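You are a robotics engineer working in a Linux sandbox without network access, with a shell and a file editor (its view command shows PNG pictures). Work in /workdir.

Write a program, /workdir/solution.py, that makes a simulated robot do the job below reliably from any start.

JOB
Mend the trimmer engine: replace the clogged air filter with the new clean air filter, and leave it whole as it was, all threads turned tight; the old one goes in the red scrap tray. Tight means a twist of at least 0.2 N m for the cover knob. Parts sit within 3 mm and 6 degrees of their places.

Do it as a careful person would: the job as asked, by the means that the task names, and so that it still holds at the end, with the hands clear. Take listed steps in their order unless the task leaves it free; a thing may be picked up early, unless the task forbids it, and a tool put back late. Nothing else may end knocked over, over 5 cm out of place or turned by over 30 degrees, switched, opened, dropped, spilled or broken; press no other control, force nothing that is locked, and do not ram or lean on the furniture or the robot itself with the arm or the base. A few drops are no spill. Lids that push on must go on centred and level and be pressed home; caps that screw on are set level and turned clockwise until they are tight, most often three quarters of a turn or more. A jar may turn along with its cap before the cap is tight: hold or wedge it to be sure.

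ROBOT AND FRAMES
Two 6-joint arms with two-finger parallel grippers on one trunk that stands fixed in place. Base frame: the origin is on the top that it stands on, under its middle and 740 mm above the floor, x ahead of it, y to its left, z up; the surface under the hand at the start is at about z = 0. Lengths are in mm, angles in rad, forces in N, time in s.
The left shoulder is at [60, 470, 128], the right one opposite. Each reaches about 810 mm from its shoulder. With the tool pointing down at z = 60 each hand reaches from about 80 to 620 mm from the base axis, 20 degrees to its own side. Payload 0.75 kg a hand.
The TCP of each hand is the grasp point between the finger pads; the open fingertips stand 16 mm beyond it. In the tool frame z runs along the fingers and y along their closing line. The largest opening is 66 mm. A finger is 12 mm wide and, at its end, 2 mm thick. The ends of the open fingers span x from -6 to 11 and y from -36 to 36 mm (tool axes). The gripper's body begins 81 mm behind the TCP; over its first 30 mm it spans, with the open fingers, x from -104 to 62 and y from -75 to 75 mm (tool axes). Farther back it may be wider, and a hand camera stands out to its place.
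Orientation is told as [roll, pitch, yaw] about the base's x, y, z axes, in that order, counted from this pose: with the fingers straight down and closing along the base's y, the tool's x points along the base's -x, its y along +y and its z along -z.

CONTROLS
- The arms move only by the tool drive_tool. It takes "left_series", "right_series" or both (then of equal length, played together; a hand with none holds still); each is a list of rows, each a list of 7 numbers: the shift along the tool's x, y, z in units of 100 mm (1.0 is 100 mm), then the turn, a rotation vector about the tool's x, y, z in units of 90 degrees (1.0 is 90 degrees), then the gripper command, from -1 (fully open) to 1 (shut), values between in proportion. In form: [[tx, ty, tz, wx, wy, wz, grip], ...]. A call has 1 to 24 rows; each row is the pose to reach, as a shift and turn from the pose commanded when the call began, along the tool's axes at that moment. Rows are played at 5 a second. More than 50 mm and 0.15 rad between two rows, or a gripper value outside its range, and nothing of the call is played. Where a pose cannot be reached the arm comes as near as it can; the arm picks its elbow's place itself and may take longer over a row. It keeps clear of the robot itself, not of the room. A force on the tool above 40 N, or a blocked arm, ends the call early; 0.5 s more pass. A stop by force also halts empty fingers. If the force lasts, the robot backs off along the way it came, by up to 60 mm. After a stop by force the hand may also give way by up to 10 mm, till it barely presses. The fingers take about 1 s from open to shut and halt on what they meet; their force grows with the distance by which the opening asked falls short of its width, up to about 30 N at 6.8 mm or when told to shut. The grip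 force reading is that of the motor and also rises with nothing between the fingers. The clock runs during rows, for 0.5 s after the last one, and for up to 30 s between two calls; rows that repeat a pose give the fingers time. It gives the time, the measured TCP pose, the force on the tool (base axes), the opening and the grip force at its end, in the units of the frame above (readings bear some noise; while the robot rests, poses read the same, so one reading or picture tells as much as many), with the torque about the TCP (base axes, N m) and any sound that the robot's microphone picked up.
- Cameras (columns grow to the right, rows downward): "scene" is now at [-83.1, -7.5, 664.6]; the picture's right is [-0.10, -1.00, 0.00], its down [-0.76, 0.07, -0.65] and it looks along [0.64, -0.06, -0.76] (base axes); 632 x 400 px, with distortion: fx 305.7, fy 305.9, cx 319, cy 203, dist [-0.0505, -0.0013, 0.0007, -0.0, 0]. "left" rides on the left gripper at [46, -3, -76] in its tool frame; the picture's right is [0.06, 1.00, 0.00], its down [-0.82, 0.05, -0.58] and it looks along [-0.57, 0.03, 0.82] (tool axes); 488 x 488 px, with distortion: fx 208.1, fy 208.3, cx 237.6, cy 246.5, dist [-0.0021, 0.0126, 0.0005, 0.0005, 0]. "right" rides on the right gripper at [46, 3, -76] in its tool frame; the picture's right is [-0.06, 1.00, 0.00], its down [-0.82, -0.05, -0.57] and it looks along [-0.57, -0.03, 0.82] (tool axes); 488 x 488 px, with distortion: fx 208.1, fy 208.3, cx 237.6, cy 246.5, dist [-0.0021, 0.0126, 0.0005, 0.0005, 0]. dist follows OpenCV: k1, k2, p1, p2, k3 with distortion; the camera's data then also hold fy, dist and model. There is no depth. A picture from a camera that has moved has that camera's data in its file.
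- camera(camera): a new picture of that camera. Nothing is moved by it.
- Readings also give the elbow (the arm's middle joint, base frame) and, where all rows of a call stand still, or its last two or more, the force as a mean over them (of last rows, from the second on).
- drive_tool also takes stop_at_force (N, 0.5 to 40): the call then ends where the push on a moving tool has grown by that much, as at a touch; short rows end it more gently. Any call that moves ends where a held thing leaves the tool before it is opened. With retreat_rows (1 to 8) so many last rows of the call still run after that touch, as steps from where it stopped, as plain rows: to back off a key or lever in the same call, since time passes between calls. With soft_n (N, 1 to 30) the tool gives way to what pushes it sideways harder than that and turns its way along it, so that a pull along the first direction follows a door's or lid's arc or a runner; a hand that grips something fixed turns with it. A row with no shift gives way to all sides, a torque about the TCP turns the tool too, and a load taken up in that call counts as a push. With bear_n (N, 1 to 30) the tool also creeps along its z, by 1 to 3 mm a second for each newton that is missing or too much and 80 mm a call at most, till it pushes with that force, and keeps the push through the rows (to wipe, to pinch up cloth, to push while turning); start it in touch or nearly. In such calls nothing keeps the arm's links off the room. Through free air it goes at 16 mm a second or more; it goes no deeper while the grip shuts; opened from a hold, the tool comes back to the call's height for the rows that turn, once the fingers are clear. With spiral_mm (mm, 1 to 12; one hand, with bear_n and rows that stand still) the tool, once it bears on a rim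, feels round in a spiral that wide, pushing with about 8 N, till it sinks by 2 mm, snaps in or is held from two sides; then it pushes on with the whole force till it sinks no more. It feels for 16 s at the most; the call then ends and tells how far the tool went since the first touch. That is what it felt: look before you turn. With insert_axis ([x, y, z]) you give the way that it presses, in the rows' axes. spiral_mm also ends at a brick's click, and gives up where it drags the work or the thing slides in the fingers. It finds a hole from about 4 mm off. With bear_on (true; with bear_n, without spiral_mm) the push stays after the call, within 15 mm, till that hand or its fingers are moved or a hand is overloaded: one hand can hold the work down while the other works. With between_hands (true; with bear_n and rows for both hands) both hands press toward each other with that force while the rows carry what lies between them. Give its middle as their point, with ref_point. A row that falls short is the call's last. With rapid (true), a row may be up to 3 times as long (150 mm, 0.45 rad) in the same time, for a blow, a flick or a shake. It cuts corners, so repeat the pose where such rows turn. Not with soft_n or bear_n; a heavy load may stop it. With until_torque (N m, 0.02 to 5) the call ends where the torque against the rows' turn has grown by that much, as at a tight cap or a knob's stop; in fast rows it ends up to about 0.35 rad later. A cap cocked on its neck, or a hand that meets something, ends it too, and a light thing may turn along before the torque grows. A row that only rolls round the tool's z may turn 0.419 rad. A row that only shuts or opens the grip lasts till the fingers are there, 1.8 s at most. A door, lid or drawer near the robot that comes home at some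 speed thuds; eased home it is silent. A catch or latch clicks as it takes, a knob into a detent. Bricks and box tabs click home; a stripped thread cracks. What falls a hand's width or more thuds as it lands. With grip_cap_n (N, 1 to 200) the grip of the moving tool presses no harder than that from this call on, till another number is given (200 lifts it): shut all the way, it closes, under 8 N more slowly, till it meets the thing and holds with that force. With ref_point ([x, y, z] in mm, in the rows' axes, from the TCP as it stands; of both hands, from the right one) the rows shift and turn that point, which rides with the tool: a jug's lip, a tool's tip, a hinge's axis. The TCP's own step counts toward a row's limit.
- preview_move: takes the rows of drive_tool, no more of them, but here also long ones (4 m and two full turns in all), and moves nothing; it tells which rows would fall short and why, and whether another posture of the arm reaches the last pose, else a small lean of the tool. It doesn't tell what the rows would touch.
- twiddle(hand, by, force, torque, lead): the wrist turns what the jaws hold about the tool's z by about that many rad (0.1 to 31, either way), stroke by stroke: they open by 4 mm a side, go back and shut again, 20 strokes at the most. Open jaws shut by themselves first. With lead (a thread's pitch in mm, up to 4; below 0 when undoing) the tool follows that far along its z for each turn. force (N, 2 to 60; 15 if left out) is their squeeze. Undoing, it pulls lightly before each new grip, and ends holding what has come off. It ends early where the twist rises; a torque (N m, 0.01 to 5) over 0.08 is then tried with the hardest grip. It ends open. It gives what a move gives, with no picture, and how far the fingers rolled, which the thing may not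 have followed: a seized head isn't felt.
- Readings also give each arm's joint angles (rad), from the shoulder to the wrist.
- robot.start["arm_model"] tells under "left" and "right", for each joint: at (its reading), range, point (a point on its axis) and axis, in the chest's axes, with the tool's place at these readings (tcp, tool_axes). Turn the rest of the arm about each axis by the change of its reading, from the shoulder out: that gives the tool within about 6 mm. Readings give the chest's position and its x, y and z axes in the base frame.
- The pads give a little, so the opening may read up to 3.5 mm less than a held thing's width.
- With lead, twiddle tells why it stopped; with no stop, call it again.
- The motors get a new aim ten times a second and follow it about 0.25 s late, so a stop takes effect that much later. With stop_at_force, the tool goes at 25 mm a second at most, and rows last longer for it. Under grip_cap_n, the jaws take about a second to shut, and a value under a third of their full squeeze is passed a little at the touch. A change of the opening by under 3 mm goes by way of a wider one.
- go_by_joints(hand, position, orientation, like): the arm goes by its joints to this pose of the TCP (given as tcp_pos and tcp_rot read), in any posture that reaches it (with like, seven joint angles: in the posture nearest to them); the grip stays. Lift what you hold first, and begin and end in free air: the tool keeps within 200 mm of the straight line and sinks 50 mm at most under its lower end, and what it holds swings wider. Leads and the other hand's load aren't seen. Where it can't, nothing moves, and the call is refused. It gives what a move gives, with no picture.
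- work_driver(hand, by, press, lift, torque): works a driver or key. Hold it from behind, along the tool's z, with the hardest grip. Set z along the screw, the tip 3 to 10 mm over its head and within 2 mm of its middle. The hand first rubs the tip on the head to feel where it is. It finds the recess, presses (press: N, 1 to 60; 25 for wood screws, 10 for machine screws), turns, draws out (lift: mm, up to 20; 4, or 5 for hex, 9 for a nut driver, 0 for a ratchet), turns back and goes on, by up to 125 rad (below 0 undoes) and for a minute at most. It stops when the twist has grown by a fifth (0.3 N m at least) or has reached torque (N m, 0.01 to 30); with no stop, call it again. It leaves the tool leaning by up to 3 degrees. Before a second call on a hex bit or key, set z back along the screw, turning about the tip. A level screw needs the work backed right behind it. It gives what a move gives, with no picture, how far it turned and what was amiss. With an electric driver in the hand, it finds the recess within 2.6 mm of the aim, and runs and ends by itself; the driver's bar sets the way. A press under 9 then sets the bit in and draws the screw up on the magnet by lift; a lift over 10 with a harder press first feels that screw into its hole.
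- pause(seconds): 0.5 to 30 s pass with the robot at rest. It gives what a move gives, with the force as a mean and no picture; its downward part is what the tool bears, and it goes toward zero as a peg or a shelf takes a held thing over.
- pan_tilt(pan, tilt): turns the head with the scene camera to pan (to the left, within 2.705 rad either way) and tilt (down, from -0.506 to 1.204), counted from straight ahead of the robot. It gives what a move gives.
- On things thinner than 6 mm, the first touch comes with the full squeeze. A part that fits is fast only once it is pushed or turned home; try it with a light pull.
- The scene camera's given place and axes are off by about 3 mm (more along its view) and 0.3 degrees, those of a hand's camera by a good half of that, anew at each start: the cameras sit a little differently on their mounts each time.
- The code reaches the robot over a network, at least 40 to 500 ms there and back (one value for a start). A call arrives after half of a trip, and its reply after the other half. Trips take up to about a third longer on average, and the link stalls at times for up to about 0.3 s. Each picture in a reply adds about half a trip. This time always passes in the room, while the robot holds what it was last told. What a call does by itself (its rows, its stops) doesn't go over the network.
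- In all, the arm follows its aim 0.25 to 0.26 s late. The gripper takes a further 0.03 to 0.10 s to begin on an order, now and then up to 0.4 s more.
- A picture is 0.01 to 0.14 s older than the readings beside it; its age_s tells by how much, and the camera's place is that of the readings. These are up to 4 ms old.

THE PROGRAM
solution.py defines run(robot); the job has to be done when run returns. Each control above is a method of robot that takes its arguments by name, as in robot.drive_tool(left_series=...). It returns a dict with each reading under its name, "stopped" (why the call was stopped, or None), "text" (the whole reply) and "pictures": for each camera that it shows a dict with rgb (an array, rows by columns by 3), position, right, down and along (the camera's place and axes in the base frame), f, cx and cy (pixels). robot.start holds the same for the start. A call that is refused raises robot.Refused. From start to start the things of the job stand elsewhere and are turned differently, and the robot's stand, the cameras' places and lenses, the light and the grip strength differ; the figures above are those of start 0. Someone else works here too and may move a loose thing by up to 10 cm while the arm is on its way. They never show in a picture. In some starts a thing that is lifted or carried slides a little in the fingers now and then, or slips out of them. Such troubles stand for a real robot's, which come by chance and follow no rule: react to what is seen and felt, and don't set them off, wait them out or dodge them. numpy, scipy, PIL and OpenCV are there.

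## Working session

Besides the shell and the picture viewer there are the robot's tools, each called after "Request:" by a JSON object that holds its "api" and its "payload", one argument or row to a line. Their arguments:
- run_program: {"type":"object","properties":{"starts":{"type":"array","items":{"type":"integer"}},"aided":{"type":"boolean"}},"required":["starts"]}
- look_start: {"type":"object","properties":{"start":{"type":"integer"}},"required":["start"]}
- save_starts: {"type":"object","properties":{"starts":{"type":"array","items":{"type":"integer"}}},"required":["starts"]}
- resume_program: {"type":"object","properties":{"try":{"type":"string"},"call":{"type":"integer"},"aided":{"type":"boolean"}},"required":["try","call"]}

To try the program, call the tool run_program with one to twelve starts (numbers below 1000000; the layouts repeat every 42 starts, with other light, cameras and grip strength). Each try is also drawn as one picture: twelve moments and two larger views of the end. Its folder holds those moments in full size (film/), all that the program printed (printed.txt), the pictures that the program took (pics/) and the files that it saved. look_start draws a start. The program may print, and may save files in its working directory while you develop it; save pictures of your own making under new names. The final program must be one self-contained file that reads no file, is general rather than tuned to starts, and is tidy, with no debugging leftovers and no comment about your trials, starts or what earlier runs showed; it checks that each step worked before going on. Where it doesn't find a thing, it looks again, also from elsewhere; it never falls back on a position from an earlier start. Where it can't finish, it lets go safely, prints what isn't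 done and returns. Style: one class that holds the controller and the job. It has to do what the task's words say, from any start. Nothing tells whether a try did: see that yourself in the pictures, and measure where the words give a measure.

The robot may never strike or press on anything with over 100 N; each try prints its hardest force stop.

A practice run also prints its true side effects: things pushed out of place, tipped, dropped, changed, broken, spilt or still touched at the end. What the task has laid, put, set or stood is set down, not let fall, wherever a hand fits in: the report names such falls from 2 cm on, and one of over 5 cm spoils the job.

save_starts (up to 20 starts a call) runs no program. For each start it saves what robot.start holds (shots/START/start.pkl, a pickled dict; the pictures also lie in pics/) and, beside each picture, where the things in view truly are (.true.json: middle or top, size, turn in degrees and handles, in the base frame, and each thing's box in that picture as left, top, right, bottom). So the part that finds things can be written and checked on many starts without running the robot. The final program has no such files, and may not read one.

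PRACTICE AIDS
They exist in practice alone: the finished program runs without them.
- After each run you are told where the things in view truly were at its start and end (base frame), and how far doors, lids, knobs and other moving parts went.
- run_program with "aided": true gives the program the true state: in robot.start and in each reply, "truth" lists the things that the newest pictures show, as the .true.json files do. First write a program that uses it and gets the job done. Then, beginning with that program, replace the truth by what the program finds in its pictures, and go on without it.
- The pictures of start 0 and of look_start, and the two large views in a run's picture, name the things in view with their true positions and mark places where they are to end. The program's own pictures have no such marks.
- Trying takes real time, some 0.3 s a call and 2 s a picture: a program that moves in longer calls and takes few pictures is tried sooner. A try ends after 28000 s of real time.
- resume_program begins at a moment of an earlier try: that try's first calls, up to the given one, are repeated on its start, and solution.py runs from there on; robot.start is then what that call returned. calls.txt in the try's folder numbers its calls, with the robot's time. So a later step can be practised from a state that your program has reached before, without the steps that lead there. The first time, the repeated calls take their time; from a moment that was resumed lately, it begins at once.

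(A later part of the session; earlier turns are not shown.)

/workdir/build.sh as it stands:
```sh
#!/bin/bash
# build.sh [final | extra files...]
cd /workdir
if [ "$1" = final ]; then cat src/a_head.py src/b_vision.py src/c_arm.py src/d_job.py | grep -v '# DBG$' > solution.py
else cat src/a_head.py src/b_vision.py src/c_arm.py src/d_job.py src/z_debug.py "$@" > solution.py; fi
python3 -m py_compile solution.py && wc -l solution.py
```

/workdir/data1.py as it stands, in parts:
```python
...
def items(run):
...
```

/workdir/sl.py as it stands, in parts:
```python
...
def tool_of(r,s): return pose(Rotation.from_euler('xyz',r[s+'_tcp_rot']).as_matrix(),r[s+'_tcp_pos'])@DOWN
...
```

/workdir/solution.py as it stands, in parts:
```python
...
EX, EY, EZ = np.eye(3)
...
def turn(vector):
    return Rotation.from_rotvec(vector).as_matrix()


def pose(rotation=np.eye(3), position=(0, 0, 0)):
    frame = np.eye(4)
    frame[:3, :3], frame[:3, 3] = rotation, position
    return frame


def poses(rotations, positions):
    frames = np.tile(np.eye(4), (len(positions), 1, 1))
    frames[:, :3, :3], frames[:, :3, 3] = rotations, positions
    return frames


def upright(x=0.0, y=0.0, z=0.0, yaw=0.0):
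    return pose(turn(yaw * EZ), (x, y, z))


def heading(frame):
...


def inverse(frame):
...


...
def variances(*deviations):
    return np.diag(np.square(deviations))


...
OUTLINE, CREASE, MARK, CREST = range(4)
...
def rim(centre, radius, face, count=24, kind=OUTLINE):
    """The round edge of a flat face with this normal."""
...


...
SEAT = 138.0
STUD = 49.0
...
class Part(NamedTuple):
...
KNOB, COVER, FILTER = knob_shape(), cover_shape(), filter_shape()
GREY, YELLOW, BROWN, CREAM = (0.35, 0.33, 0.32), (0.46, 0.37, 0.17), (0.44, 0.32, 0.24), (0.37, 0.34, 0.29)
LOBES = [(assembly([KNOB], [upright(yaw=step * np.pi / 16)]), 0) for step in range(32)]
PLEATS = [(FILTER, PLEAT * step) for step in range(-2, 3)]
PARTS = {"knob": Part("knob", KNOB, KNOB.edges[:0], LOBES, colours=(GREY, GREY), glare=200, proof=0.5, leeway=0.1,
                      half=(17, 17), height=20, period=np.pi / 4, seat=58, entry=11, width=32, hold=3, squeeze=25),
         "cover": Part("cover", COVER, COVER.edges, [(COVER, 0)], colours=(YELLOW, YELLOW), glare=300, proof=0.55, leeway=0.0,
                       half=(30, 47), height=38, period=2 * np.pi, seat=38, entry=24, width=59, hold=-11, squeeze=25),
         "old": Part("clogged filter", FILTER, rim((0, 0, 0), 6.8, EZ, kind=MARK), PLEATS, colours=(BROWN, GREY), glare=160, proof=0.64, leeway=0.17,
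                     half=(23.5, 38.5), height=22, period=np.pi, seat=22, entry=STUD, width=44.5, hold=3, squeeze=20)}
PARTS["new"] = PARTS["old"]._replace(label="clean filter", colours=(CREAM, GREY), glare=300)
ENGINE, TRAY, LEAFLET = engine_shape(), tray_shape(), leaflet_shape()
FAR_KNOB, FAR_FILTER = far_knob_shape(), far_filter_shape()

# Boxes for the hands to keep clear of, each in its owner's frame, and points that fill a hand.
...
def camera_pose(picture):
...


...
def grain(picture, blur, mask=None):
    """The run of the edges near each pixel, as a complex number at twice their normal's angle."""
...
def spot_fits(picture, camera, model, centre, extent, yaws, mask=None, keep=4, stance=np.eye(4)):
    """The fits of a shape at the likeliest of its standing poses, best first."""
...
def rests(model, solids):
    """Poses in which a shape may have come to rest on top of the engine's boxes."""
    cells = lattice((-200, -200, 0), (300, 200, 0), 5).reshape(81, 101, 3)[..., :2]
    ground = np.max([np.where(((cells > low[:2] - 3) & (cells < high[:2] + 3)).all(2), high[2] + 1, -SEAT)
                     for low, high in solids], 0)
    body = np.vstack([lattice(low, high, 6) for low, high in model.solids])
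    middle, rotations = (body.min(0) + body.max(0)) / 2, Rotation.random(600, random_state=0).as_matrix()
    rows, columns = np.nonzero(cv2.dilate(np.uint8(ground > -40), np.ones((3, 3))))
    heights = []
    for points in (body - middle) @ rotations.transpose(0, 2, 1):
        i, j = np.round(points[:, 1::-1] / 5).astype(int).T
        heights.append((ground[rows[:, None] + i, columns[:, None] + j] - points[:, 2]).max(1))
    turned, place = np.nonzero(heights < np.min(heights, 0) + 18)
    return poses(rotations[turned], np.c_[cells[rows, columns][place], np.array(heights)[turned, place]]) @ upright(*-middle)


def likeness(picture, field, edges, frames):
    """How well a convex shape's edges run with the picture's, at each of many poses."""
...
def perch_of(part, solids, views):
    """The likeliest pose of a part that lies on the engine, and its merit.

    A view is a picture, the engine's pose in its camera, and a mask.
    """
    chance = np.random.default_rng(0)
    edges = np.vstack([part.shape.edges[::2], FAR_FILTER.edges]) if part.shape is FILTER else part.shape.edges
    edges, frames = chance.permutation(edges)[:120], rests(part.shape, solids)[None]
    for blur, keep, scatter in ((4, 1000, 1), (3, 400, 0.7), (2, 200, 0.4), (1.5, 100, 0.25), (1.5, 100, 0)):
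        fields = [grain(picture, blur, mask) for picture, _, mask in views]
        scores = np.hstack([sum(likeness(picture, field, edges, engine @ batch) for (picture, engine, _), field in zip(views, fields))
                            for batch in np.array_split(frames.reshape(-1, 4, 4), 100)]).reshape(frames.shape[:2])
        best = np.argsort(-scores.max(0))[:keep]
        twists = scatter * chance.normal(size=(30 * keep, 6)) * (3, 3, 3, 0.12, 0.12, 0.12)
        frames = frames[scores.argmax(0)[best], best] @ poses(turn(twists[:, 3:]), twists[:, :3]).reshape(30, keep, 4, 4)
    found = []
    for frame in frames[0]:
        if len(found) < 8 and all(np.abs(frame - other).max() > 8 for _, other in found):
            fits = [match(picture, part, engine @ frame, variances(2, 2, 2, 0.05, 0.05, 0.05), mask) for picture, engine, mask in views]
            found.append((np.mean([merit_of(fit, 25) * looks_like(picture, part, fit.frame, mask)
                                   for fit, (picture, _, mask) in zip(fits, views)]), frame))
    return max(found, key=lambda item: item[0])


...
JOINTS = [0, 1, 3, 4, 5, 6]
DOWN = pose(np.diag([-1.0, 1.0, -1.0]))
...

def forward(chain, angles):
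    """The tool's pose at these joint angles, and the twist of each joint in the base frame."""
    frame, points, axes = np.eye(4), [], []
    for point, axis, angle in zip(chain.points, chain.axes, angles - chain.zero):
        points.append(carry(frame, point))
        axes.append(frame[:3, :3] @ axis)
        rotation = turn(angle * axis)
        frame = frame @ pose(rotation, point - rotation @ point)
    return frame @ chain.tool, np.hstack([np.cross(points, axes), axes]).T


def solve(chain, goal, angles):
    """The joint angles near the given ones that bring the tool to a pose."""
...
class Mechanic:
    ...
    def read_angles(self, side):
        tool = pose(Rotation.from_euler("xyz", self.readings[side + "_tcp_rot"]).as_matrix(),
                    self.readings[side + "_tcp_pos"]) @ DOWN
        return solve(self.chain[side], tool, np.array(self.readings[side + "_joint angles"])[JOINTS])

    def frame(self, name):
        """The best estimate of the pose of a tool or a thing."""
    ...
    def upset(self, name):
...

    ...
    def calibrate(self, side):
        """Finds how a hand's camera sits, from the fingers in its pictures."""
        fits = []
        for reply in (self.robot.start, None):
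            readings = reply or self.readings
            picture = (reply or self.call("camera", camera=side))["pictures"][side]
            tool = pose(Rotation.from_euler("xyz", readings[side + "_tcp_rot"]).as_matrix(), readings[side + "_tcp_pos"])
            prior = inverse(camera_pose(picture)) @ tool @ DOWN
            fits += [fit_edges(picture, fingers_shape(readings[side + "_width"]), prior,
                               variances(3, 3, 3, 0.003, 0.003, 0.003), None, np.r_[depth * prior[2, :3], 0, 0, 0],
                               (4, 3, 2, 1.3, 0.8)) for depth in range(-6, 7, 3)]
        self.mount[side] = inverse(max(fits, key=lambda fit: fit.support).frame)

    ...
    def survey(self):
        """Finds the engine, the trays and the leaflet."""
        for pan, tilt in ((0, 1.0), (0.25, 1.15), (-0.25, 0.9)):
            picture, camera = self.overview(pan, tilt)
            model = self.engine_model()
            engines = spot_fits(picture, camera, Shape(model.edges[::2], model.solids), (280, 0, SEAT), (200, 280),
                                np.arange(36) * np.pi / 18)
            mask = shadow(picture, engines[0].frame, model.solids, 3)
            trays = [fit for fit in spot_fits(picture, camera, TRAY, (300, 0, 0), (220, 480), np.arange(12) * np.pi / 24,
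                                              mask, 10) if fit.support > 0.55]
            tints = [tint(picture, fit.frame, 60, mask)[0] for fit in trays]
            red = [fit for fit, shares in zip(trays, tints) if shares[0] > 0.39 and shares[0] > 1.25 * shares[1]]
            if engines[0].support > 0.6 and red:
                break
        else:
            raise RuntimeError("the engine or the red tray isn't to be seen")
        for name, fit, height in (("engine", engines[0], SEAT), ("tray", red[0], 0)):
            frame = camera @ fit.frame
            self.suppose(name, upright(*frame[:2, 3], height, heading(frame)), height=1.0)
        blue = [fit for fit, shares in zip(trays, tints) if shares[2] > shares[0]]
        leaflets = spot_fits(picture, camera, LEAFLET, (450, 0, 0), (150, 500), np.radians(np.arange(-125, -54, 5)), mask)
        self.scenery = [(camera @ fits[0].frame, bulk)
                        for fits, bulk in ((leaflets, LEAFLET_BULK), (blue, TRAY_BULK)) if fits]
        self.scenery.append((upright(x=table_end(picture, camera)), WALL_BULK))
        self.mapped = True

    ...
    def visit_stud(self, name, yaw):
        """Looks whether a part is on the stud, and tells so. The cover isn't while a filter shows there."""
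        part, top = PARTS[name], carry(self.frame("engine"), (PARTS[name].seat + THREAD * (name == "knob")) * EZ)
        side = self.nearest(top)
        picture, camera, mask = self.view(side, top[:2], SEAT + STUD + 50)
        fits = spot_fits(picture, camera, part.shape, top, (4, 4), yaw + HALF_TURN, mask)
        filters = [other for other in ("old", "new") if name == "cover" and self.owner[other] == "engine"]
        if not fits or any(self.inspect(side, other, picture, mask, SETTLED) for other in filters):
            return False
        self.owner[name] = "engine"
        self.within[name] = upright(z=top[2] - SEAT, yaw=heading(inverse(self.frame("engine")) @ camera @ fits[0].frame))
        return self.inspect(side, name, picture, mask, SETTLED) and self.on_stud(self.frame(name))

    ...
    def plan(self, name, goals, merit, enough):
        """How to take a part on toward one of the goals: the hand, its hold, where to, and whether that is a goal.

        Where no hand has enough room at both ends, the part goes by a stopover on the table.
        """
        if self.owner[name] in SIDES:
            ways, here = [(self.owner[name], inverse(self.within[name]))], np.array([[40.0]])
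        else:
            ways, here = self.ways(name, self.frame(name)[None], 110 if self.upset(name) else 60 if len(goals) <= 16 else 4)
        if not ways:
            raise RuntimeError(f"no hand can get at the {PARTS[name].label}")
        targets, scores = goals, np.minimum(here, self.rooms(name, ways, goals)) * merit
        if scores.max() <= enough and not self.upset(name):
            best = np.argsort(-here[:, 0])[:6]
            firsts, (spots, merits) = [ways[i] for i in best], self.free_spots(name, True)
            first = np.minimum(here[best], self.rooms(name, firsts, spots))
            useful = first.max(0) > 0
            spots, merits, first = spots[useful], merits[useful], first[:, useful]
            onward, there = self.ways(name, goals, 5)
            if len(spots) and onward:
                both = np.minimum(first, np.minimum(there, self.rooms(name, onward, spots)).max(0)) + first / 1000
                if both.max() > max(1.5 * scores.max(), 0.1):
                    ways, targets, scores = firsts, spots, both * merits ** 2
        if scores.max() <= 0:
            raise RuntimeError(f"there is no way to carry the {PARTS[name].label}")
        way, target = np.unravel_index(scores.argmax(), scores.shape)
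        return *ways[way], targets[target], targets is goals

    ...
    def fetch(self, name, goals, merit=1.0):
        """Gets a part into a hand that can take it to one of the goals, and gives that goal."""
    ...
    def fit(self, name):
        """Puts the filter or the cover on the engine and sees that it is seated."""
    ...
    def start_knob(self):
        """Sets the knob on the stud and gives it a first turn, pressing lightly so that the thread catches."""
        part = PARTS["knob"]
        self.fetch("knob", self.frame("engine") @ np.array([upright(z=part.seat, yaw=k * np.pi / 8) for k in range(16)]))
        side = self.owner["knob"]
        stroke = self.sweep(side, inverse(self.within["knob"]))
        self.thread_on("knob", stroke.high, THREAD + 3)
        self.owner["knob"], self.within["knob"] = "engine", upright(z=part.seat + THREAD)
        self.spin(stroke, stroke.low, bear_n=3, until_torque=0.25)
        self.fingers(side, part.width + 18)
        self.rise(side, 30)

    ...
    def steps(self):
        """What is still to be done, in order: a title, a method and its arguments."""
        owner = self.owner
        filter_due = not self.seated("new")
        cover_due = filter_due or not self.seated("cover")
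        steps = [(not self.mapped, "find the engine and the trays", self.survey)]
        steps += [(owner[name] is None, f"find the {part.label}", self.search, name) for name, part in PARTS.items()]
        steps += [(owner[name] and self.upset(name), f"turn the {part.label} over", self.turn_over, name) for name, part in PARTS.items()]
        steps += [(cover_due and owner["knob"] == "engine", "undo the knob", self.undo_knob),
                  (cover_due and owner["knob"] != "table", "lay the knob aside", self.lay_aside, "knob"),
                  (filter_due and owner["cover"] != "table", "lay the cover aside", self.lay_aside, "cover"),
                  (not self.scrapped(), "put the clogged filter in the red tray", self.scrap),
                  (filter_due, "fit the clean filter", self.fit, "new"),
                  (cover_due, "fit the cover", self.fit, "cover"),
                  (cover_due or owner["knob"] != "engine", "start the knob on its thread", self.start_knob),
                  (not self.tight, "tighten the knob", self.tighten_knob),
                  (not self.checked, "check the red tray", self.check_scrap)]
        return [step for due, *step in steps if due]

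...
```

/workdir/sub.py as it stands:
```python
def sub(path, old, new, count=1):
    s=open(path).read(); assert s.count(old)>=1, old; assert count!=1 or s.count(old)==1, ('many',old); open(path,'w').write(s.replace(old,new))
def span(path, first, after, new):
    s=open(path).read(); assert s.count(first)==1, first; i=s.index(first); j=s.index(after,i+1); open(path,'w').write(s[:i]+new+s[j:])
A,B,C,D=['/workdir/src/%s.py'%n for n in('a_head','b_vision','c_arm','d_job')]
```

```bash
cd /workdir && python3 - <<'E'
from sub import *
span(A,'PARTS = {"knob"','PARTS["new"]','''PARTS = {"knob": Part("knob", KNOB, KNOB.edges[:0], LOBES,
                      colours=(GREY, GREY), glare=200, proof=0.5, leeway=0.1,
                      half=(17, 17), height=20, period=np.pi / 4, seat=58, entry=11, width=32, hold=3, squeeze=25),
         "cover": Part("cover", COVER, COVER.edges, [(COVER, 0)],
                       colours=(YELLOW, YELLOW), glare=300, proof=0.55, leeway=0.0,
                       half=(30, 47), height=38, period=2 * np.pi, seat=38, entry=24, width=59, hold=-11, squeeze=25),
         "old": Part("clogged filter", FILTER, rim((0, 0, 0), 6.8, EZ, kind=MARK), PLEATS,
                     colours=(BROWN, GREY), glare=160, proof=0.64, leeway=0.17,
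                     half=(23.5, 38.5), height=22, period=np.pi, seat=22, entry=STUD, width=44.5, hold=3, squeeze=20)}
''')
sub(B,'''    return poses(rotations[turned], np.c_[cells[rows, columns][place], np.array(heights)[turned, place]]) @ upright(*-middle)
''','''    middles = np.c_[cells[rows, columns][place], np.array(heights)[turned, place]]
    return poses(rotations[turned], middles) @ upright(*-middle)
''')
sub(B,'''        fields = [grain(picture, blur, mask) for picture, _, mask in views]
        scores = np.hstack([sum(likeness(picture, field, edges, engine @ batch) for (picture, engine, _), field in zip(views, fields))
''','''        fields = [(picture, engine, grain(picture, blur, mask)) for picture, engine, mask in views]
        scores = np.hstack([sum(likeness(picture, field, edges, engine @ batch) for picture, engine, field in fields)
''')
sub(B,'''        frames = frames[scores.argmax(0)[best], best] @ poses(turn(twists[:, 3:]), twists[:, :3]).reshape(30, keep, 4, 4)
    found = []
''','''        nudges = poses(turn(twists[:, 3:]), twists[:, :3]).reshape(30, keep, 4, 4)
        frames = frames[scores.argmax(0)[best], best] @ nudges
    found, spread = [], variances(2, 2, 2, 0.05, 0.05, 0.05)
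''')
sub(B,"engine @ frame, variances(2, 2, 2, 0.05, 0.05, 0.05), mask) for picture","engine @ frame, spread, mask) for picture")
sub(C,'''def forward(chain, angles):''','''def tool_of(readings, side):
    """The tool's pose as the robot reads it."""
    return pose(Rotation.from_euler("xyz", readings[side + "_tcp_rot"]).as_matrix(), readings[side + "_tcp_pos"]) @ DOWN


def forward(chain, angles):''')
sub(D,'''        tool = pose(Rotation.from_euler("xyz", self.readings[side + "_tcp_rot"]).as_matrix(),
                    self.readings[side + "_tcp_pos"]) @ DOWN
        return solve(self.chain[side], tool, np.array(self.readings[side + "_joint angles"])[JOINTS])
''','''        angles = np.array(self.readings[side + "_joint angles"])[JOINTS]
        return solve(self.chain[side], tool_of(self.readings, side), angles)
''')
sub(D,'''            tool = pose(Rotation.from_euler("xyz", readings[side + "_tcp_rot"]).as_matrix(), readings[side + "_tcp_pos"])
            prior = inverse(camera_pose(picture)) @ tool @ DOWN
''','''            prior = inverse(camera_pose(picture)) @ tool_of(readings, side)
''')
sub(D,'''            trays = [fit for fit in spot_fits(picture, camera, TRAY, (300, 0, 0), (220, 480), np.arange(12) * np.pi / 24,
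                                              mask, 10) if fit.support > 0.55]
''','''            trays = spot_fits(picture, camera, TRAY, (300, 0, 0), (220, 480), np.arange(12) * np.pi / 24, mask, 10)
            trays = [fit for fit in trays if fit.support > 0.55]
''')
sub(D,'''        leaflets = spot_fits(picture, camera, LEAFLET, (450, 0, 0), (150, 500), np.radians(np.arange(-125, -54, 5)), mask)
''','''        facings = np.radians(np.arange(-125, -54, 5))
        leaflets = spot_fits(picture, camera, LEAFLET, (450, 0, 0), (150, 500), facings, mask)
''')
sub(D,'''        self.owner[name] = "engine"
        self.within[name] = upright(z=top[2] - SEAT, yaw=heading(inverse(self.frame("engine")) @ camera @ fits[0].frame))
''','''        yaw = heading(inverse(self.frame("engine")) @ camera @ fits[0].frame)
        self.owner[name], self.within[name] = "engine", upright(z=top[2] - SEAT, yaw=yaw)
''')
sub(D,'''            ways, here = self.ways(name, self.frame(name)[None], 110 if self.upset(name) else 60 if len(goals) <= 16 else 4)
''','''            count = 110 if self.upset(name) else 60 if len(goals) <= 16 else 4
            ways, here = self.ways(name, self.frame(name)[None], count)
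''')
sub(D,'''        self.fetch("knob", self.frame("engine") @ np.array([upright(z=part.seat, yaw=k * np.pi / 8) for k in range(16)]))
''','''        seats = np.array([upright(z=part.seat, yaw=step * np.pi / 8) for step in range(16)])
        self.fetch("knob", self.frame("engine") @ seats)
''')
sub(D,'''        steps += [(owner[name] and self.upset(name), f"turn the {part.label} over", self.turn_over, name) for name, part in PARTS.items()]
''','''        steps += [(owner[name] and self.upset(name), f"turn the {part.label} over", self.turn_over, name)
                  for name, part in PARTS.items()]
''')
E
./build.sh final && awk 'length>120{print FILENAME":"FNR": "$0}' solution.py; grep -n "print(\|DBG\|self.trace\|self.note\|self.record" solution.py; python3 mock.py 5 | cut -c1-200; sed -n 1,115p src/z_debug.py | cut -c1-200
```

```text
1957 solution.py
1916:            print(f"Trouble when trying to {title}: {trouble}")
1953:        print("Not done: " + "; ".join(undone) if undone else "Done: the clean filter is in and the knob is tight.")
Done: the clean filter is in and the knob is tight.
5 l 0.00 5.3 kL>410,190 cL>490,150 oR0.20>324,-268 nL>180,67 cL>180,67 kL>180,67 t207 42 (36, 'right', None, array([172.,  37., 239.]))


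import pickle, time, traceback
np.set_printoptions(precision=2, suppress=True, linewidth=200)


import builtins
_out = []


def print(*a):
    text = " ".join(map(str, a))
    _out.append(text)
    if text.startswith(("Trouble", "Done", "Not done", "END")):
        builtins.print(text)


class Debug(Mechanic):
    VERBOSE = 1

    def __init__(self, robot):
        self.snaps, self.truths = {}, {}
        self.n, self.log, self.traces, self.truth, self.depth = 0, [], [], {}, 0
        super().__init__(robot)

    def call(self, control, **arguments):
        out = super().call(control, **arguments)
        self.n += 1
        self.log.append((self.n, control, arguments, {k: v for k, v in out.items() if k not in ("pictures", "arm_model")}))
        if control == "camera":
            self.truth = {t["name"]: t for t in out.get("truth", [])}
            self.truths.update({k: (self.n, t) for k, t in self.truth.items()})
        extra = [l for l in out["text"].split("\n") if l.strip() and "stops so far" not in l.lower() and not l.startswith(("right", "chest", "head", "left", "time", "truth", "stops so far"))]
        if control != "camera" and (extra or out["stopped"]):
            print("    !", self.n, [e[:130] for e in extra] or out["stopped"][:130])
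        return out

    def drive(self, side, tools, **options):
        stopped = super().drive(side, tools, **options)
        if self.VERBOSE:
            e = self.frame(side)[:3, 3] - tools[-1][:3, 3]
            a = np.degrees(twist_of(inverse(tools[-1]) @ self.frame(side))[3:])
            r = self.readings
            print(f"    d{self.n} t{r['time']:.0f} {side[0]} to", tools[-1][:3, 3].round(0), "err", e, a, "F", r[side + "_wrist_force"], "w", r[side + "_width"], "n", len(tools), "STOP" if stopped els
        return stopped

    def spin(self, stroke, yaw, *a, **options):
        side, angle = stroke.side, yaw - self.knob_yaw(stroke)
        stopped = super().spin(stroke, yaw, *a, **options)
        r = self.readings
        print(f"    s{self.n} t{r['time']:.0f} spin {angle:.2f} F", r[side + "_wrist_force"], "M", r[side + "_moment"], "w", r[side + "_width"], "j6", r[side + "_joint angles"][6], "z %.1f" % self.fra
        return stopped

    def trace(self, side, name, picture, mask, prior, spread, fit):
        model = self.engine_model() if name == "engine" else None
        self.traces.append(dict(n=self.n, side=side, name=name, mask=np.packbits(mask), prior=prior, spread=spread, fit=tuple(fit), model=model and tuple(model), owner=self.owner.get(name)))
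        t = twist_of(inverse(prior) @ fit.frame)
        print(f"    p{self.n} {name}/{self.owner.get(name, '')} sup {fit.support:.2f} n {fit.count} strain {strain(prior, fit.frame, spread):.0f}", t[:3], np.degrees(t[3:]))

    def note(self, name, camera, mask, middle, yaw):
        self.traces.append(dict(n=self.n, side="", name=name, mask=np.packbits(mask), camera=camera, middle=middle, yaw=yaw, truths=dict(self.truths), owner="note", fit=(np.eye(4), 0, 0, 0), model=Non

    def record(self, name, views, model):
        ns = [l[0] for l in self.log if l[1] == "camera"][-3:]
        self.traces.append(dict(n=-1, owner="perch_views", name=name, views=[(n, f, np.packbits(m)) for n, (_, f, m) in zip(ns, views)], stack=tuple(model), engine=self.frame("engine"), truths=dict(se

    def look(self, side, *names):
        seen = super().look(side, *names)
        out = []
        for name in seen:
            if name in PARTS and self.owner[name] != "table":
                f = inverse(self.frame("engine")) @ self.frame(name)
                if np.hypot(*f[:2, 3]) < 15:
                    out += [name, f[:3, 3] - PARTS[name].seat * EZ, np.degrees(twist_of(upright(yaw=-heading(f)) @ f)[3:5]), "yaw %.1f" % np.degrees(heading(f))]
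                if self.owner[name] in SIDES:
                    w = self.within[name]
                    out += ["inhand", w[:3, 3], np.degrees(w[:2, 2])]
        for key, t in self.truth.items():
            for name, tag in (("knob", "cover knob"), ("cover", "filter cover"), ("old", "clogged air filter"), ("new", "clean air filter")):
                if key == tag and name in seen:
                    out += ["T", name, t["centre"], t["yaw"], t.get("tilt"), "est", carry(self.frame(name), (0, 0, -PARTS[name].height / 2))]
            if key == "trimmer engine" and "engine" in seen:
                out += ["TE", t["centre"][:2], t["yaw"]]
        if out:
            print("      =", *out)
        return seen


def _announce(method):
    def wrapper(self, *a, **k):
        print(f"[{method.__name__} {' '.join(x for x in a if isinstance(x, str))}] n={self.n} t={self.readings['time']:.0f}")
        t0 = time.process_time()
        out = method(self, *a, **k)
        if method.__name__ in ("plan", "best_stroke", "sweep_"):
            print("   ->", [(x if not isinstance(x, np.ndarray) else (x[:3, 3].round().tolist(), round(np.degrees(heading(x))), x[:2, 2].round(2).tolist())) for x in out], "%.1fs" % (time.process_time
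        return out
    return wrapper


for _name in "survey visit visit_stud visit_engine shove tip plan best_stroke reach_for lift_off set_down thread_on search draw_back torque_up".split():
    setattr(Debug, _name, _announce(getattr(Mechanic, _name)))


RESUME = None


def _attempt(self, title, method, *arguments):
    self.snaps[self.n] = pickle.dumps({**{k: v for k, v in self.__dict__.items() if k not in ("robot", "log", "traces", "snaps", "readings")}, "chain": {k: tuple(v) for k, v in self.chain.items()}})
    print(f"STEP {title} at n={self.n} t={self.readings['time']:.0f} cpu={time.process_time():.0f} wall={time.time() - T0:.0f}")
    return Mechanic.attempt(self, title, method, *arguments)


Debug.attempt, T0 = _attempt, time.time()
```

```bash
cd /workdir && ./build.sh
```

```text
2103 solution.py
```

Request:
{"api": "run_program", "payload": {
  "starts": [212,213,214,215,216,217,218,219,220,221,222,223]
}}

```text
start 212: the program ran to its end; ended at 490 s after 282 calls; force stops 0; side effects: none; picture: runs/031_start212/film.png
truly, at the start (base frame, mm): trimmer engine middle [178.0, 41.0, 99.0], turned -74.0 degrees; clean air filter middle [407.0, 223.0, 11.0], turned 127.0 degrees; filter cover middle [165.0, 92.0, 157.0], turned -74.0 degrees; cover knob middle [165.0, 92.0, 186.0], turned -74.0 degrees; scrap tray top [251.0, -228.0, 4.0], turned -81.0 degrees; blue spares tray middle [278.0, 365.0, 6.0], turned -88.0 degrees; engine leaflet middle [510.0, -218.0, 133.0], turned -95.0 degrees; red scrap tray middle [251.0, -228.0, 6.0], turned -81.0 degrees
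truly, at the end (base frame, mm): trimmer engine middle [178.0, 41.0, 99.0], turned -74.0 degrees; filter cover middle [165.0, 93.0, 157.0], turned -74.0 degrees; cover knob middle [165.0, 93.0, 186.0], turned 119.0 degrees; clogged air filter middle [251.0, -229.0, 15.0], turned 11.0 degrees; scrap tray top [251.0, -228.0, 4.0], turned -81.0 degrees; blue spares tray middle [278.0, 365.0, 6.0], turned -88.0 degrees; red scrap tray middle [251.0, -228.0, 6.0], turned -81.0 degrees; engine leaflet middle [510.0, -218.0, 133.0], turned -95.0 degrees; blue t-shirt middle [346.0, 746.0, 2.0], its own corners (two of the hem, then the upper outer ends) [[179.0, 515.0, 2.0], [512.0, 515.0, 2.0], [598.0, 861.0, 3.0], [94.0, 861.0, 3.0]], the middle of its top edge [346.0, 949.0, 2.0], 100% lying open
Done: the clean filter is in and the knob is tight.
END t 489.6 calls 282 cpu 50

start 213: the program ran to its end; ended at 508 s after 307 calls; force stops 0; side effects: none; picture: runs/031_start213/film.png
truly, at the start (base frame, mm): trimmer engine middle [261.0, 45.0, 99.0], turned -71.0 degrees; clean air filter middle [241.0, 352.0, 15.0], turned 65.0 degrees; filter cover middle [246.0, 96.0, 157.0], turned -71.0 degrees; cover knob middle [246.0, 96.0, 186.0], turned -71.0 degrees; scrap tray top [311.0, -262.0, 4.0], turned -107.0 degrees; blue spares tray middle [262.0, 326.0, 6.0], turned -96.0 degrees; engine leaflet middle [549.0, -316.0, 133.0], turned -85.0 degrees; red scrap tray middle [311.0, -262.0, 6.0], turned -107.0 degrees
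truly, at the end (base frame, mm): trimmer engine middle [261.0, 46.0, 99.0], turned -71.0 degrees; filter cover middle [246.0, 97.0, 157.0], turned -71.0 degrees; cover knob middle [246.0, 96.0, 186.0], turned 161.0 degrees; clogged air filter middle [309.0, -266.0, 15.0], turned 117.0 degrees; scrap tray top [311.0, -261.0, 4.0], turned -107.0 degrees; blue spares tray middle [262.0, 326.0, 6.0], turned -96.0 degrees; red scrap tray middle [311.0, -261.0, 6.0], turned -107.0 degrees; engine leaflet middle [549.0, -316.0, 133.0], turned -85.0 degrees; blue t-shirt middle [396.0, 696.0, 2.0], its own corners (two of the hem, then the upper outer ends) [[229.0, 465.0, 2.0], [562.0, 465.0, 2.0], [648.0, 811.0, 3.0], [144.0, 811.0, 3.0]], the middle of its top edge [396.0, 899.0, 2.0], 100% lying open
Trouble when trying to fit the cover: the cover has left the fingers
Done: the clean filter is in and the knob is tight.
END t 507.7 calls 307 cpu 63

start 214: the program ran to its end; ended at 519 s after 326 calls; force stops 0; side effects: none; picture: runs/031_start214/film.png
truly, at the start (base frame, mm): trimmer engine middle [323.0, 33.0, 99.0], turned -116.0 degrees; clean air filter middle [354.0, 305.0, 15.0], turned -148.0 degrees; filter cover middle [348.0, 80.0, 157.0], turned -116.0 degrees; cover knob middle [348.0, 80.0, 186.0], turned -116.0 degrees; scrap tray top [340.0, -250.0, 4.0], turned -110.0 degrees; blue spares tray middle [355.0, 319.0, 6.0], turned -104.0 degrees; engine leaflet middle [563.0, -339.0, 133.0], turned -88.0 degrees; red scrap tray middle [340.0, -250.0, 6.0], turned -110.0 degrees
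truly, at the end (base frame, mm): trimmer engine middle [323.0, 34.0, 99.0], turned -116.0 degrees; filter cover middle [347.0, 81.0, 157.0], turned -116.0 degrees; cover knob middle [348.0, 81.0, 186.0], turned 64.0 degrees; clogged air filter middle [332.0, -255.0, 15.0], turned 115.0 degrees; scrap tray top [340.0, -250.0, 4.0], turned -110.0 degrees; blue spares tray middle [355.0, 319.0, 6.0], turned -104.0 degrees; red scrap tray middle [340.0, -250.0, 6.0], turned -110.0 degrees; engine leaflet middle [563.0, -339.0, 133.0], turned -88.0 degrees; blue t-shirt middle [396.0, 696.0, 2.0], its own corners (two of the hem, then the upper outer ends) [[229.0, 465.0, 2.0], [562.0, 465.0, 2.0], [648.0, 811.0, 3.0], [144.0, 811.0, 3.0]], the middle of its top edge [396.0, 899.0, 2.0], 100% lying open
Trouble when trying to start the knob on its thread: the knob isn't where it was
Trouble when trying to start the knob on its thread: the knob isn't where it was
Done: the clean filter is in and the knob is tight.
END t 518.6 calls 326 cpu 78

start 215: the program ran to its end; ended at 562 s after 292 calls; force stops 0; side effects: none; picture: runs/031_start215/film.png
truly, at the start (base frame, mm): trimmer engine middle [207.0, 21.0, 99.0], turned -58.0 degrees; clean air filter middle [375.0, 326.0, 15.0], turned -46.0 degrees; filter cover middle [180.0, 67.0, 157.0], turned -58.0 degrees; cover knob middle [180.0, 67.0, 186.0], turned -58.0 degrees; scrap tray top [324.0, -268.0, 4.0], turned -68.0 degrees; blue spares tray middle [394.0, 334.0, 6.0], turned -93.0 degrees; red scrap tray middle [324.0, -268.0, 6.0], turned -68.0 degrees; engine leaflet middle [547.0, -302.0, 133.0], turned -91.0 degrees
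truly, at the end (base frame, mm): trimmer engine middle [203.0, 25.0, 99.0], turned -60.0 degrees; filter cover middle [177.0, 72.0, 157.0], turned -60.0 degrees; cover knob middle [178.0, 72.0, 186.0], turned -178.0 degrees; clogged air filter middle [321.0, -270.0, 15.0], turned -67.0 degrees; scrap tray top [324.0, -268.0, 4.0], turned -68.0 degrees; blue spares tray middle [394.0, 334.0, 6.0], turned -93.0 degrees; red scrap tray middle [324.0, -268.0, 6.0], turned -68.0 degrees; engine leaflet middle [547.0, -302.0, 133.0], turned -91.0 degrees; blue t-shirt middle [396.0, 696.0, 2.0], its own corners (two of the hem, then the upper outer ends) [[229.0, 465.0, 2.0], [562.0, 465.0, 2.0], [648.0, 811.0, 3.0], [144.0, 811.0, 3.0]], the middle of its top edge [396.0, 899.0, 2.0], 100% lying open
Trouble when trying to start the knob on its thread: the hand doesn't come to rest over the knob
Done: the clean filter is in and the knob is tight.
END t 561.7 calls 292 cpu 54

start 216: the program ran to its end; ended at 455 s after 267 calls; force stops 0; side effects: none; picture: runs/031_start216/film.png
truly, at the start (base frame, mm): trimmer engine middle [241.0, -30.0, 99.0], turned -97.0 degrees; clean air filter middle [386.0, 321.0, 15.0], turned -95.0 degrees; filter cover middle [249.0, 22.0, 157.0], turned -97.0 degrees; cover knob middle [249.0, 22.0, 186.0], turned -97.0 degrees; scrap tray top [279.0, -265.0, 4.0], turned -78.0 degrees; red scrap tray middle [279.0, -265.0, 6.0], turned -78.0 degrees; engine leaflet middle [519.0, -203.0, 133.0], turned -90.0 degrees; blue spares tray middle [386.0, 321.0, 6.0], turned -95.0 degrees
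truly, at the end (base frame, mm): trimmer engine middle [244.0, -24.0, 99.0], turned -94.0 degrees; filter cover middle [250.0, 29.0, 157.0], turned -94.0 degrees; cover knob middle [250.0, 29.0, 186.0], turned 40.0 degrees; clogged air filter middle [278.0, -267.0, 15.0], turned 13.0 degrees; scrap tray top [279.0, -265.0, 4.0], turned -78.0 degrees; red scrap tray middle [279.0, -265.0, 6.0], turned -78.0 degrees; blue spares tray middle [386.0, 321.0, 6.0], turned -95.0 degrees; engine leaflet middle [519.0, -203.0, 133.0], turned -90.0 degrees; blue t-shirt middle [396.0, 696.0, 2.0], its own corners (two of the hem, then the upper outer ends) [[229.0, 465.0, 2.0], [562.0, 465.0, 2.0], [648.0, 811.0, 3.0], [143.0, 811.0, 3.0]], the middle of its top edge [396.0, 899.0, 2.0], 100% lying open
Done: the clean filter is in and the knob is tight.
END t 455.1 calls 267 cpu 49

start 217: the program ran to its end; ended at 603 s after 309 calls; force stops 0; side effects: none; picture: runs/031_start217/film.png
truly, at the start (base frame, mm): trimmer engine middle [256.0, 10.0, 99.0], turned -131.0 degrees; clean air filter middle [352.0, 304.0, 15.0], turned 47.0 degrees; filter cover middle [293.0, 48.0, 157.0], turned -131.0 degrees; cover knob middle [293.0, 48.0, 186.0], turned -131.0 degrees; scrap tray top [248.0, -259.0, 4.0], turned -98.0 degrees; blue spares tray middle [376.0, 289.0, 6.0], turned -102.0 degrees; red scrap tray middle [248.0, -259.0, 6.0], turned -98.0 degrees; engine leaflet middle [530.0, -239.0, 133.0], turned -87.0 degrees
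truly, at the end (base frame, mm): trimmer engine middle [257.0, 14.0, 99.0], turned -130.0 degrees; filter cover middle [293.0, 53.0, 157.0], turned -130.0 degrees; cover knob middle [293.0, 53.0, 186.0], turned 48.0 degrees; clogged air filter middle [244.0, -259.0, 15.0], turned 81.0 degrees; scrap tray top [248.0, -259.0, 4.0], turned -98.0 degrees; red scrap tray middle [248.0, -259.0, 6.0], turned -98.0 degrees; blue spares tray middle [376.0, 289.0, 6.0], turned -102.0 degrees; engine leaflet middle [530.0, -239.0, 133.0], turned -87.0 degrees; blue t-shirt middle [396.0, 696.0, 2.0], its own corners (two of the hem, then the upper outer ends) [[229.0, 465.0, 2.0], [562.0, 465.0, 2.0], [648.0, 811.0, 3.0], [144.0, 811.0, 3.0]], the middle of its top edge [396.0, 899.0, 2.0], 100% lying open
Trouble when trying to lay the cover aside: the cover has left the fingers
Done: the clean filter is in and the knob is tight.
END t 602.7 calls 309 cpu 60

start 218: the program ran to its end; ended at 521 s after 263 calls; force stops 0; side effects: none; picture: runs/031_start218/film.png
truly, at the start (base frame, mm): trimmer engine middle [251.0, 36.0, 99.0], turned -50.0 degrees; clean air filter middle [210.0, 244.0, 11.0], turned 85.0 degrees; filter cover middle [218.0, 77.0, 157.0], turned -50.0 degrees; cover knob middle [218.0, 77.0, 186.0], turned -50.0 degrees; scrap tray top [283.0, -227.0, 4.0], turned -76.0 degrees; blue spares tray middle [406.0, 382.0, 6.0], turned -100.0 degrees; red scrap tray middle [283.0, -227.0, 6.0], turned -76.0 degrees; engine leaflet middle [548.0, -241.0, 133.0], turned -99.0 degrees
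truly, at the end (base frame, mm): trimmer engine middle [250.0, 38.0, 99.0], turned -51.0 degrees; filter cover middle [218.0, 80.0, 157.0], turned -51.0 degrees; cover knob middle [218.0, 80.0, 186.0], turned 151.0 degrees; clogged air filter middle [280.0, -228.0, 15.0], turned -31.0 degrees; scrap tray top [283.0, -227.0, 4.0], turned -76.0 degrees; blue spares tray middle [406.0, 382.0, 6.0], turned -100.0 degrees; red scrap tray middle [283.0, -227.0, 6.0], turned -76.0 degrees; engine leaflet middle [548.0, -241.0, 133.0], turned -99.0 degrees
Done: the clean filter is in and the knob is tight.
END t 520.8 calls 263 cpu 46

start 219: the program ran to its end; ended at 594 s after 277 calls; force stops 0; side effects: none; picture: runs/031_start219/film.png
truly, at the start (base frame, mm): trimmer engine middle [217.0, 38.0, 99.0], turned -64.0 degrees; clean air filter middle [324.0, 217.0, 11.0], turned 94.0 degrees; filter cover middle [195.0, 86.0, 157.0], turned -64.0 degrees; cover knob middle [195.0, 86.0, 186.0], turned -64.0 degrees; scrap tray top [200.0, -215.0, 4.0], turned -111.0 degrees; engine leaflet middle [494.0, -273.0, 133.0], turned -92.0 degrees; blue spares tray middle [259.0, 389.0, 6.0], turned -95.0 degrees; red scrap tray middle [200.0, -215.0, 6.0], turned -111.0 degrees
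truly, at the end (base frame, mm): trimmer engine middle [214.0, 41.0, 99.0], turned -65.0 degrees; filter cover middle [193.0, 89.0, 157.0], turned -65.0 degrees; cover knob middle [193.0, 90.0, 186.0], turned 163.0 degrees; clogged air filter middle [201.0, -210.0, 15.0], turned 25.0 degrees; scrap tray top [200.0, -215.0, 4.0], turned -111.0 degrees; blue spares tray middle [259.0, 389.0, 6.0], turned -95.0 degrees; engine leaflet middle [494.0, -273.0, 133.0], turned -92.0 degrees; red scrap tray middle [200.0, -215.0, 6.0], turned -111.0 degrees; blue t-shirt middle [346.0, 746.0, 2.0], its own corners (two of the hem, then the upper outer ends) [[179.0, 515.0, 2.0], [512.0, 515.0, 2.0], [598.0, 861.0, 3.0], [94.0, 861.0, 3.0]], the middle of its top edge [346.0, 949.0, 2.0], 100% lying open
Done: the clean filter is in and the knob is tight.
END t 593.8 calls 277 cpu 50

start 220: the program ran to its end; ended at 517 s after 312 calls; force stops 0; side effects: none; picture: runs/031_start220/film.png
truly, at the start (base frame, mm): trimmer engine middle [238.0, 57.0, 99.0], turned -94.0 degrees; clean air filter middle [288.0, 294.0, 15.0], turned -151.0 degrees; filter cover middle [244.0, 109.0, 157.0], turned -94.0 degrees; cover knob middle [244.0, 109.0, 186.0], turned -94.0 degrees; scrap tray top [269.0, -266.0, 4.0], turned -74.0 degrees; blue spares tray middle [299.0, 316.0, 6.0], turned -56.0 degrees; red scrap tray middle [269.0, -266.0, 6.0], turned -74.0 degrees; engine leaflet middle [541.0, -248.0, 133.0], turned -89.0 degrees
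truly, at the end (base frame, mm): trimmer engine middle [245.0, 66.0, 99.0], turned -88.0 degrees; filter cover middle [244.0, 119.0, 157.0], turned -87.0 degrees; cover knob middle [244.0, 119.0, 186.0], turned 118.0 degrees; clogged air filter middle [268.0, -272.0, 15.0], turned 16.0 degrees; scrap tray top [269.0, -266.0, 4.0], turned -74.0 degrees; blue spares tray middle [299.0, 316.0, 6.0], turned -56.0 degrees; red scrap tray middle [269.0, -266.0, 6.0], turned -74.0 degrees; engine leaflet middle [541.0, -248.0, 133.0], turned -89.0 degrees; blue t-shirt middle [396.0, 696.0, 2.0], its own corners (two of the hem, then the upper outer ends) [[229.0, 465.0, 2.0], [562.0, 465.0, 2.0], [648.0, 811.0, 3.0], [144.0, 811.0, 3.0]], the middle of its top edge [396.0, 899.0, 2.0], 100% lying open
Done: the clean filter is in and the knob is tight.
END t 516.7 calls 312 cpu 58

start 221: the program ran to its end; ended at 561 s after 299 calls; force stops 0; side effects: none; picture: runs/031_start221/film.png
truly, at the start (base frame, mm): trimmer engine middle [227.0, 85.0, 99.0], turned -63.0 degrees; clean air filter middle [279.0, 371.0, 15.0], turned 18.0 degrees; filter cover middle [204.0, 134.0, 157.0], turned -63.0 degrees; cover knob middle [204.0, 134.0, 186.0], turned -63.0 degrees; scrap tray top [331.0, -236.0, 4.0], turned -122.0 degrees; blue spares tray middle [244.0, 387.0, 6.0], turned -90.0 degrees; red scrap tray middle [331.0, -236.0, 6.0], turned -122.0 degrees
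truly, at the end (base frame, mm): trimmer engine middle [224.0, 88.0, 99.0], turned -64.0 degrees; filter cover middle [203.0, 137.0, 157.0], turned -64.0 degrees; cover knob middle [203.0, 137.0, 186.0], turned 162.0 degrees; clogged air filter middle [328.0, -244.0, 15.0], turned 58.0 degrees; scrap tray top [332.0, -236.0, 4.0], turned -122.0 degrees; blue spares tray middle [244.0, 387.0, 6.0], turned -90.0 degrees; red scrap tray middle [332.0, -236.0, 6.0], turned -122.0 degrees; engine leaflet middle [572.0, -188.0, 133.0], turned -88.0 degrees
Done: the clean filter is in and the knob is tight.
END t 561.0 calls 299 cpu 53

start 222: the program ran to its end; ended at 560 s after 257 calls; force stops 0; side effects: none; picture: runs/031_start222/film.png
truly, at the start (base frame, mm): trimmer engine middle [333.0, 101.0, 99.0], turned -38.0 degrees; clean air filter middle [306.0, 302.0, 15.0], turned -84.0 degrees; filter cover middle [292.0, 135.0, 157.0], turned -38.0 degrees; cover knob middle [292.0, 135.0, 186.0], turned -38.0 degrees; scrap tray top [213.0, -195.0, 4.0], turned -71.0 degrees; blue spares tray middle [333.0, 353.0, 6.0], turned -84.0 degrees; engine leaflet middle [502.0, -273.0, 133.0], turned -85.0 degrees; red scrap tray middle [213.0, -195.0, 6.0], turned -71.0 degrees
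truly, at the end (base frame, mm): trimmer engine middle [332.0, 101.0, 99.0], turned -38.0 degrees; filter cover middle [291.0, 136.0, 157.0], turned -38.0 degrees; cover knob middle [292.0, 136.0, 186.0], turned 173.0 degrees; clogged air filter middle [211.0, -192.0, 15.0], turned -160.0 degrees; scrap tray top [213.0, -195.0, 4.0], turned -71.0 degrees; blue spares tray middle [333.0, 353.0, 6.0], turned -84.0 degrees; engine leaflet middle [502.0, -273.0, 133.0], turned -85.0 degrees; red scrap tray middle [213.0, -195.0, 6.0], turned -71.0 degrees; blue t-shirt middle [346.0, 746.0, 2.0], its own corners (two of the hem, then the upper outer ends) [[179.0, 515.0, 2.0], [512.0, 515.0, 2.0], [598.0, 861.0, 3.0], [94.0, 861.0, 3.0]], the middle of its top edge [346.0, 949.0, 2.0], 100% lying open
Done: the clean filter is in and the knob is tight.
END t 559.6 calls 257 cpu 46

start 223: the program ran to its end; ended at 499 s after 314 calls; force stops 0; side effects: none; picture: runs/031_start223/film.png
truly, at the start (base frame, mm): trimmer engine middle [307.0, 38.0, 99.0], turned -157.0 degrees; clean air filter middle [319.0, 258.0, 15.0], turned 115.0 degrees; filter cover middle [356.0, 57.0, 157.0], turned -157.0 degrees; cover knob middle [356.0, 57.0, 186.0], turned -157.0 degrees; scrap tray top [287.0, -257.0, 4.0], turned -103.0 degrees; red scrap tray middle [287.0, -257.0, 6.0], turned -103.0 degrees; blue spares tray middle [297.0, 274.0, 6.0], turned -118.0 degrees; engine leaflet middle [540.0, -335.0, 133.0], turned -85.0 degrees
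truly, at the end (base frame, mm): trimmer engine middle [307.0, 43.0, 99.0], turned -154.0 degrees; filter cover middle [356.0, 64.0, 157.0], turned -154.0 degrees; cover knob middle [356.0, 64.0, 186.0], turned 91.0 degrees; clogged air filter middle [287.0, -258.0, 15.0], turned 77.0 degrees; scrap tray top [288.0, -257.0, 4.0], turned -103.0 degrees; blue spares tray middle [297.0, 274.0, 6.0], turned -118.0 degrees; red scrap tray middle [288.0, -257.0, 6.0], turned -103.0 degrees; engine leaflet middle [540.0, -335.0, 133.0], turned -85.0 degrees; blue t-shirt middle [396.0, 696.0, 2.0], its own corners (two of the hem, then the upper outer ends) [[229.0, 465.0, 2.0], [562.0, 465.0, 2.0], [648.0, 811.0, 3.0], [143.0, 811.0, 3.0]], the middle of its top edge [396.0, 899.0, 2.0], 100% lying open
Done: the clean filter is in and the knob is tight.
END t 499.3 calls 314 cpu 57
```

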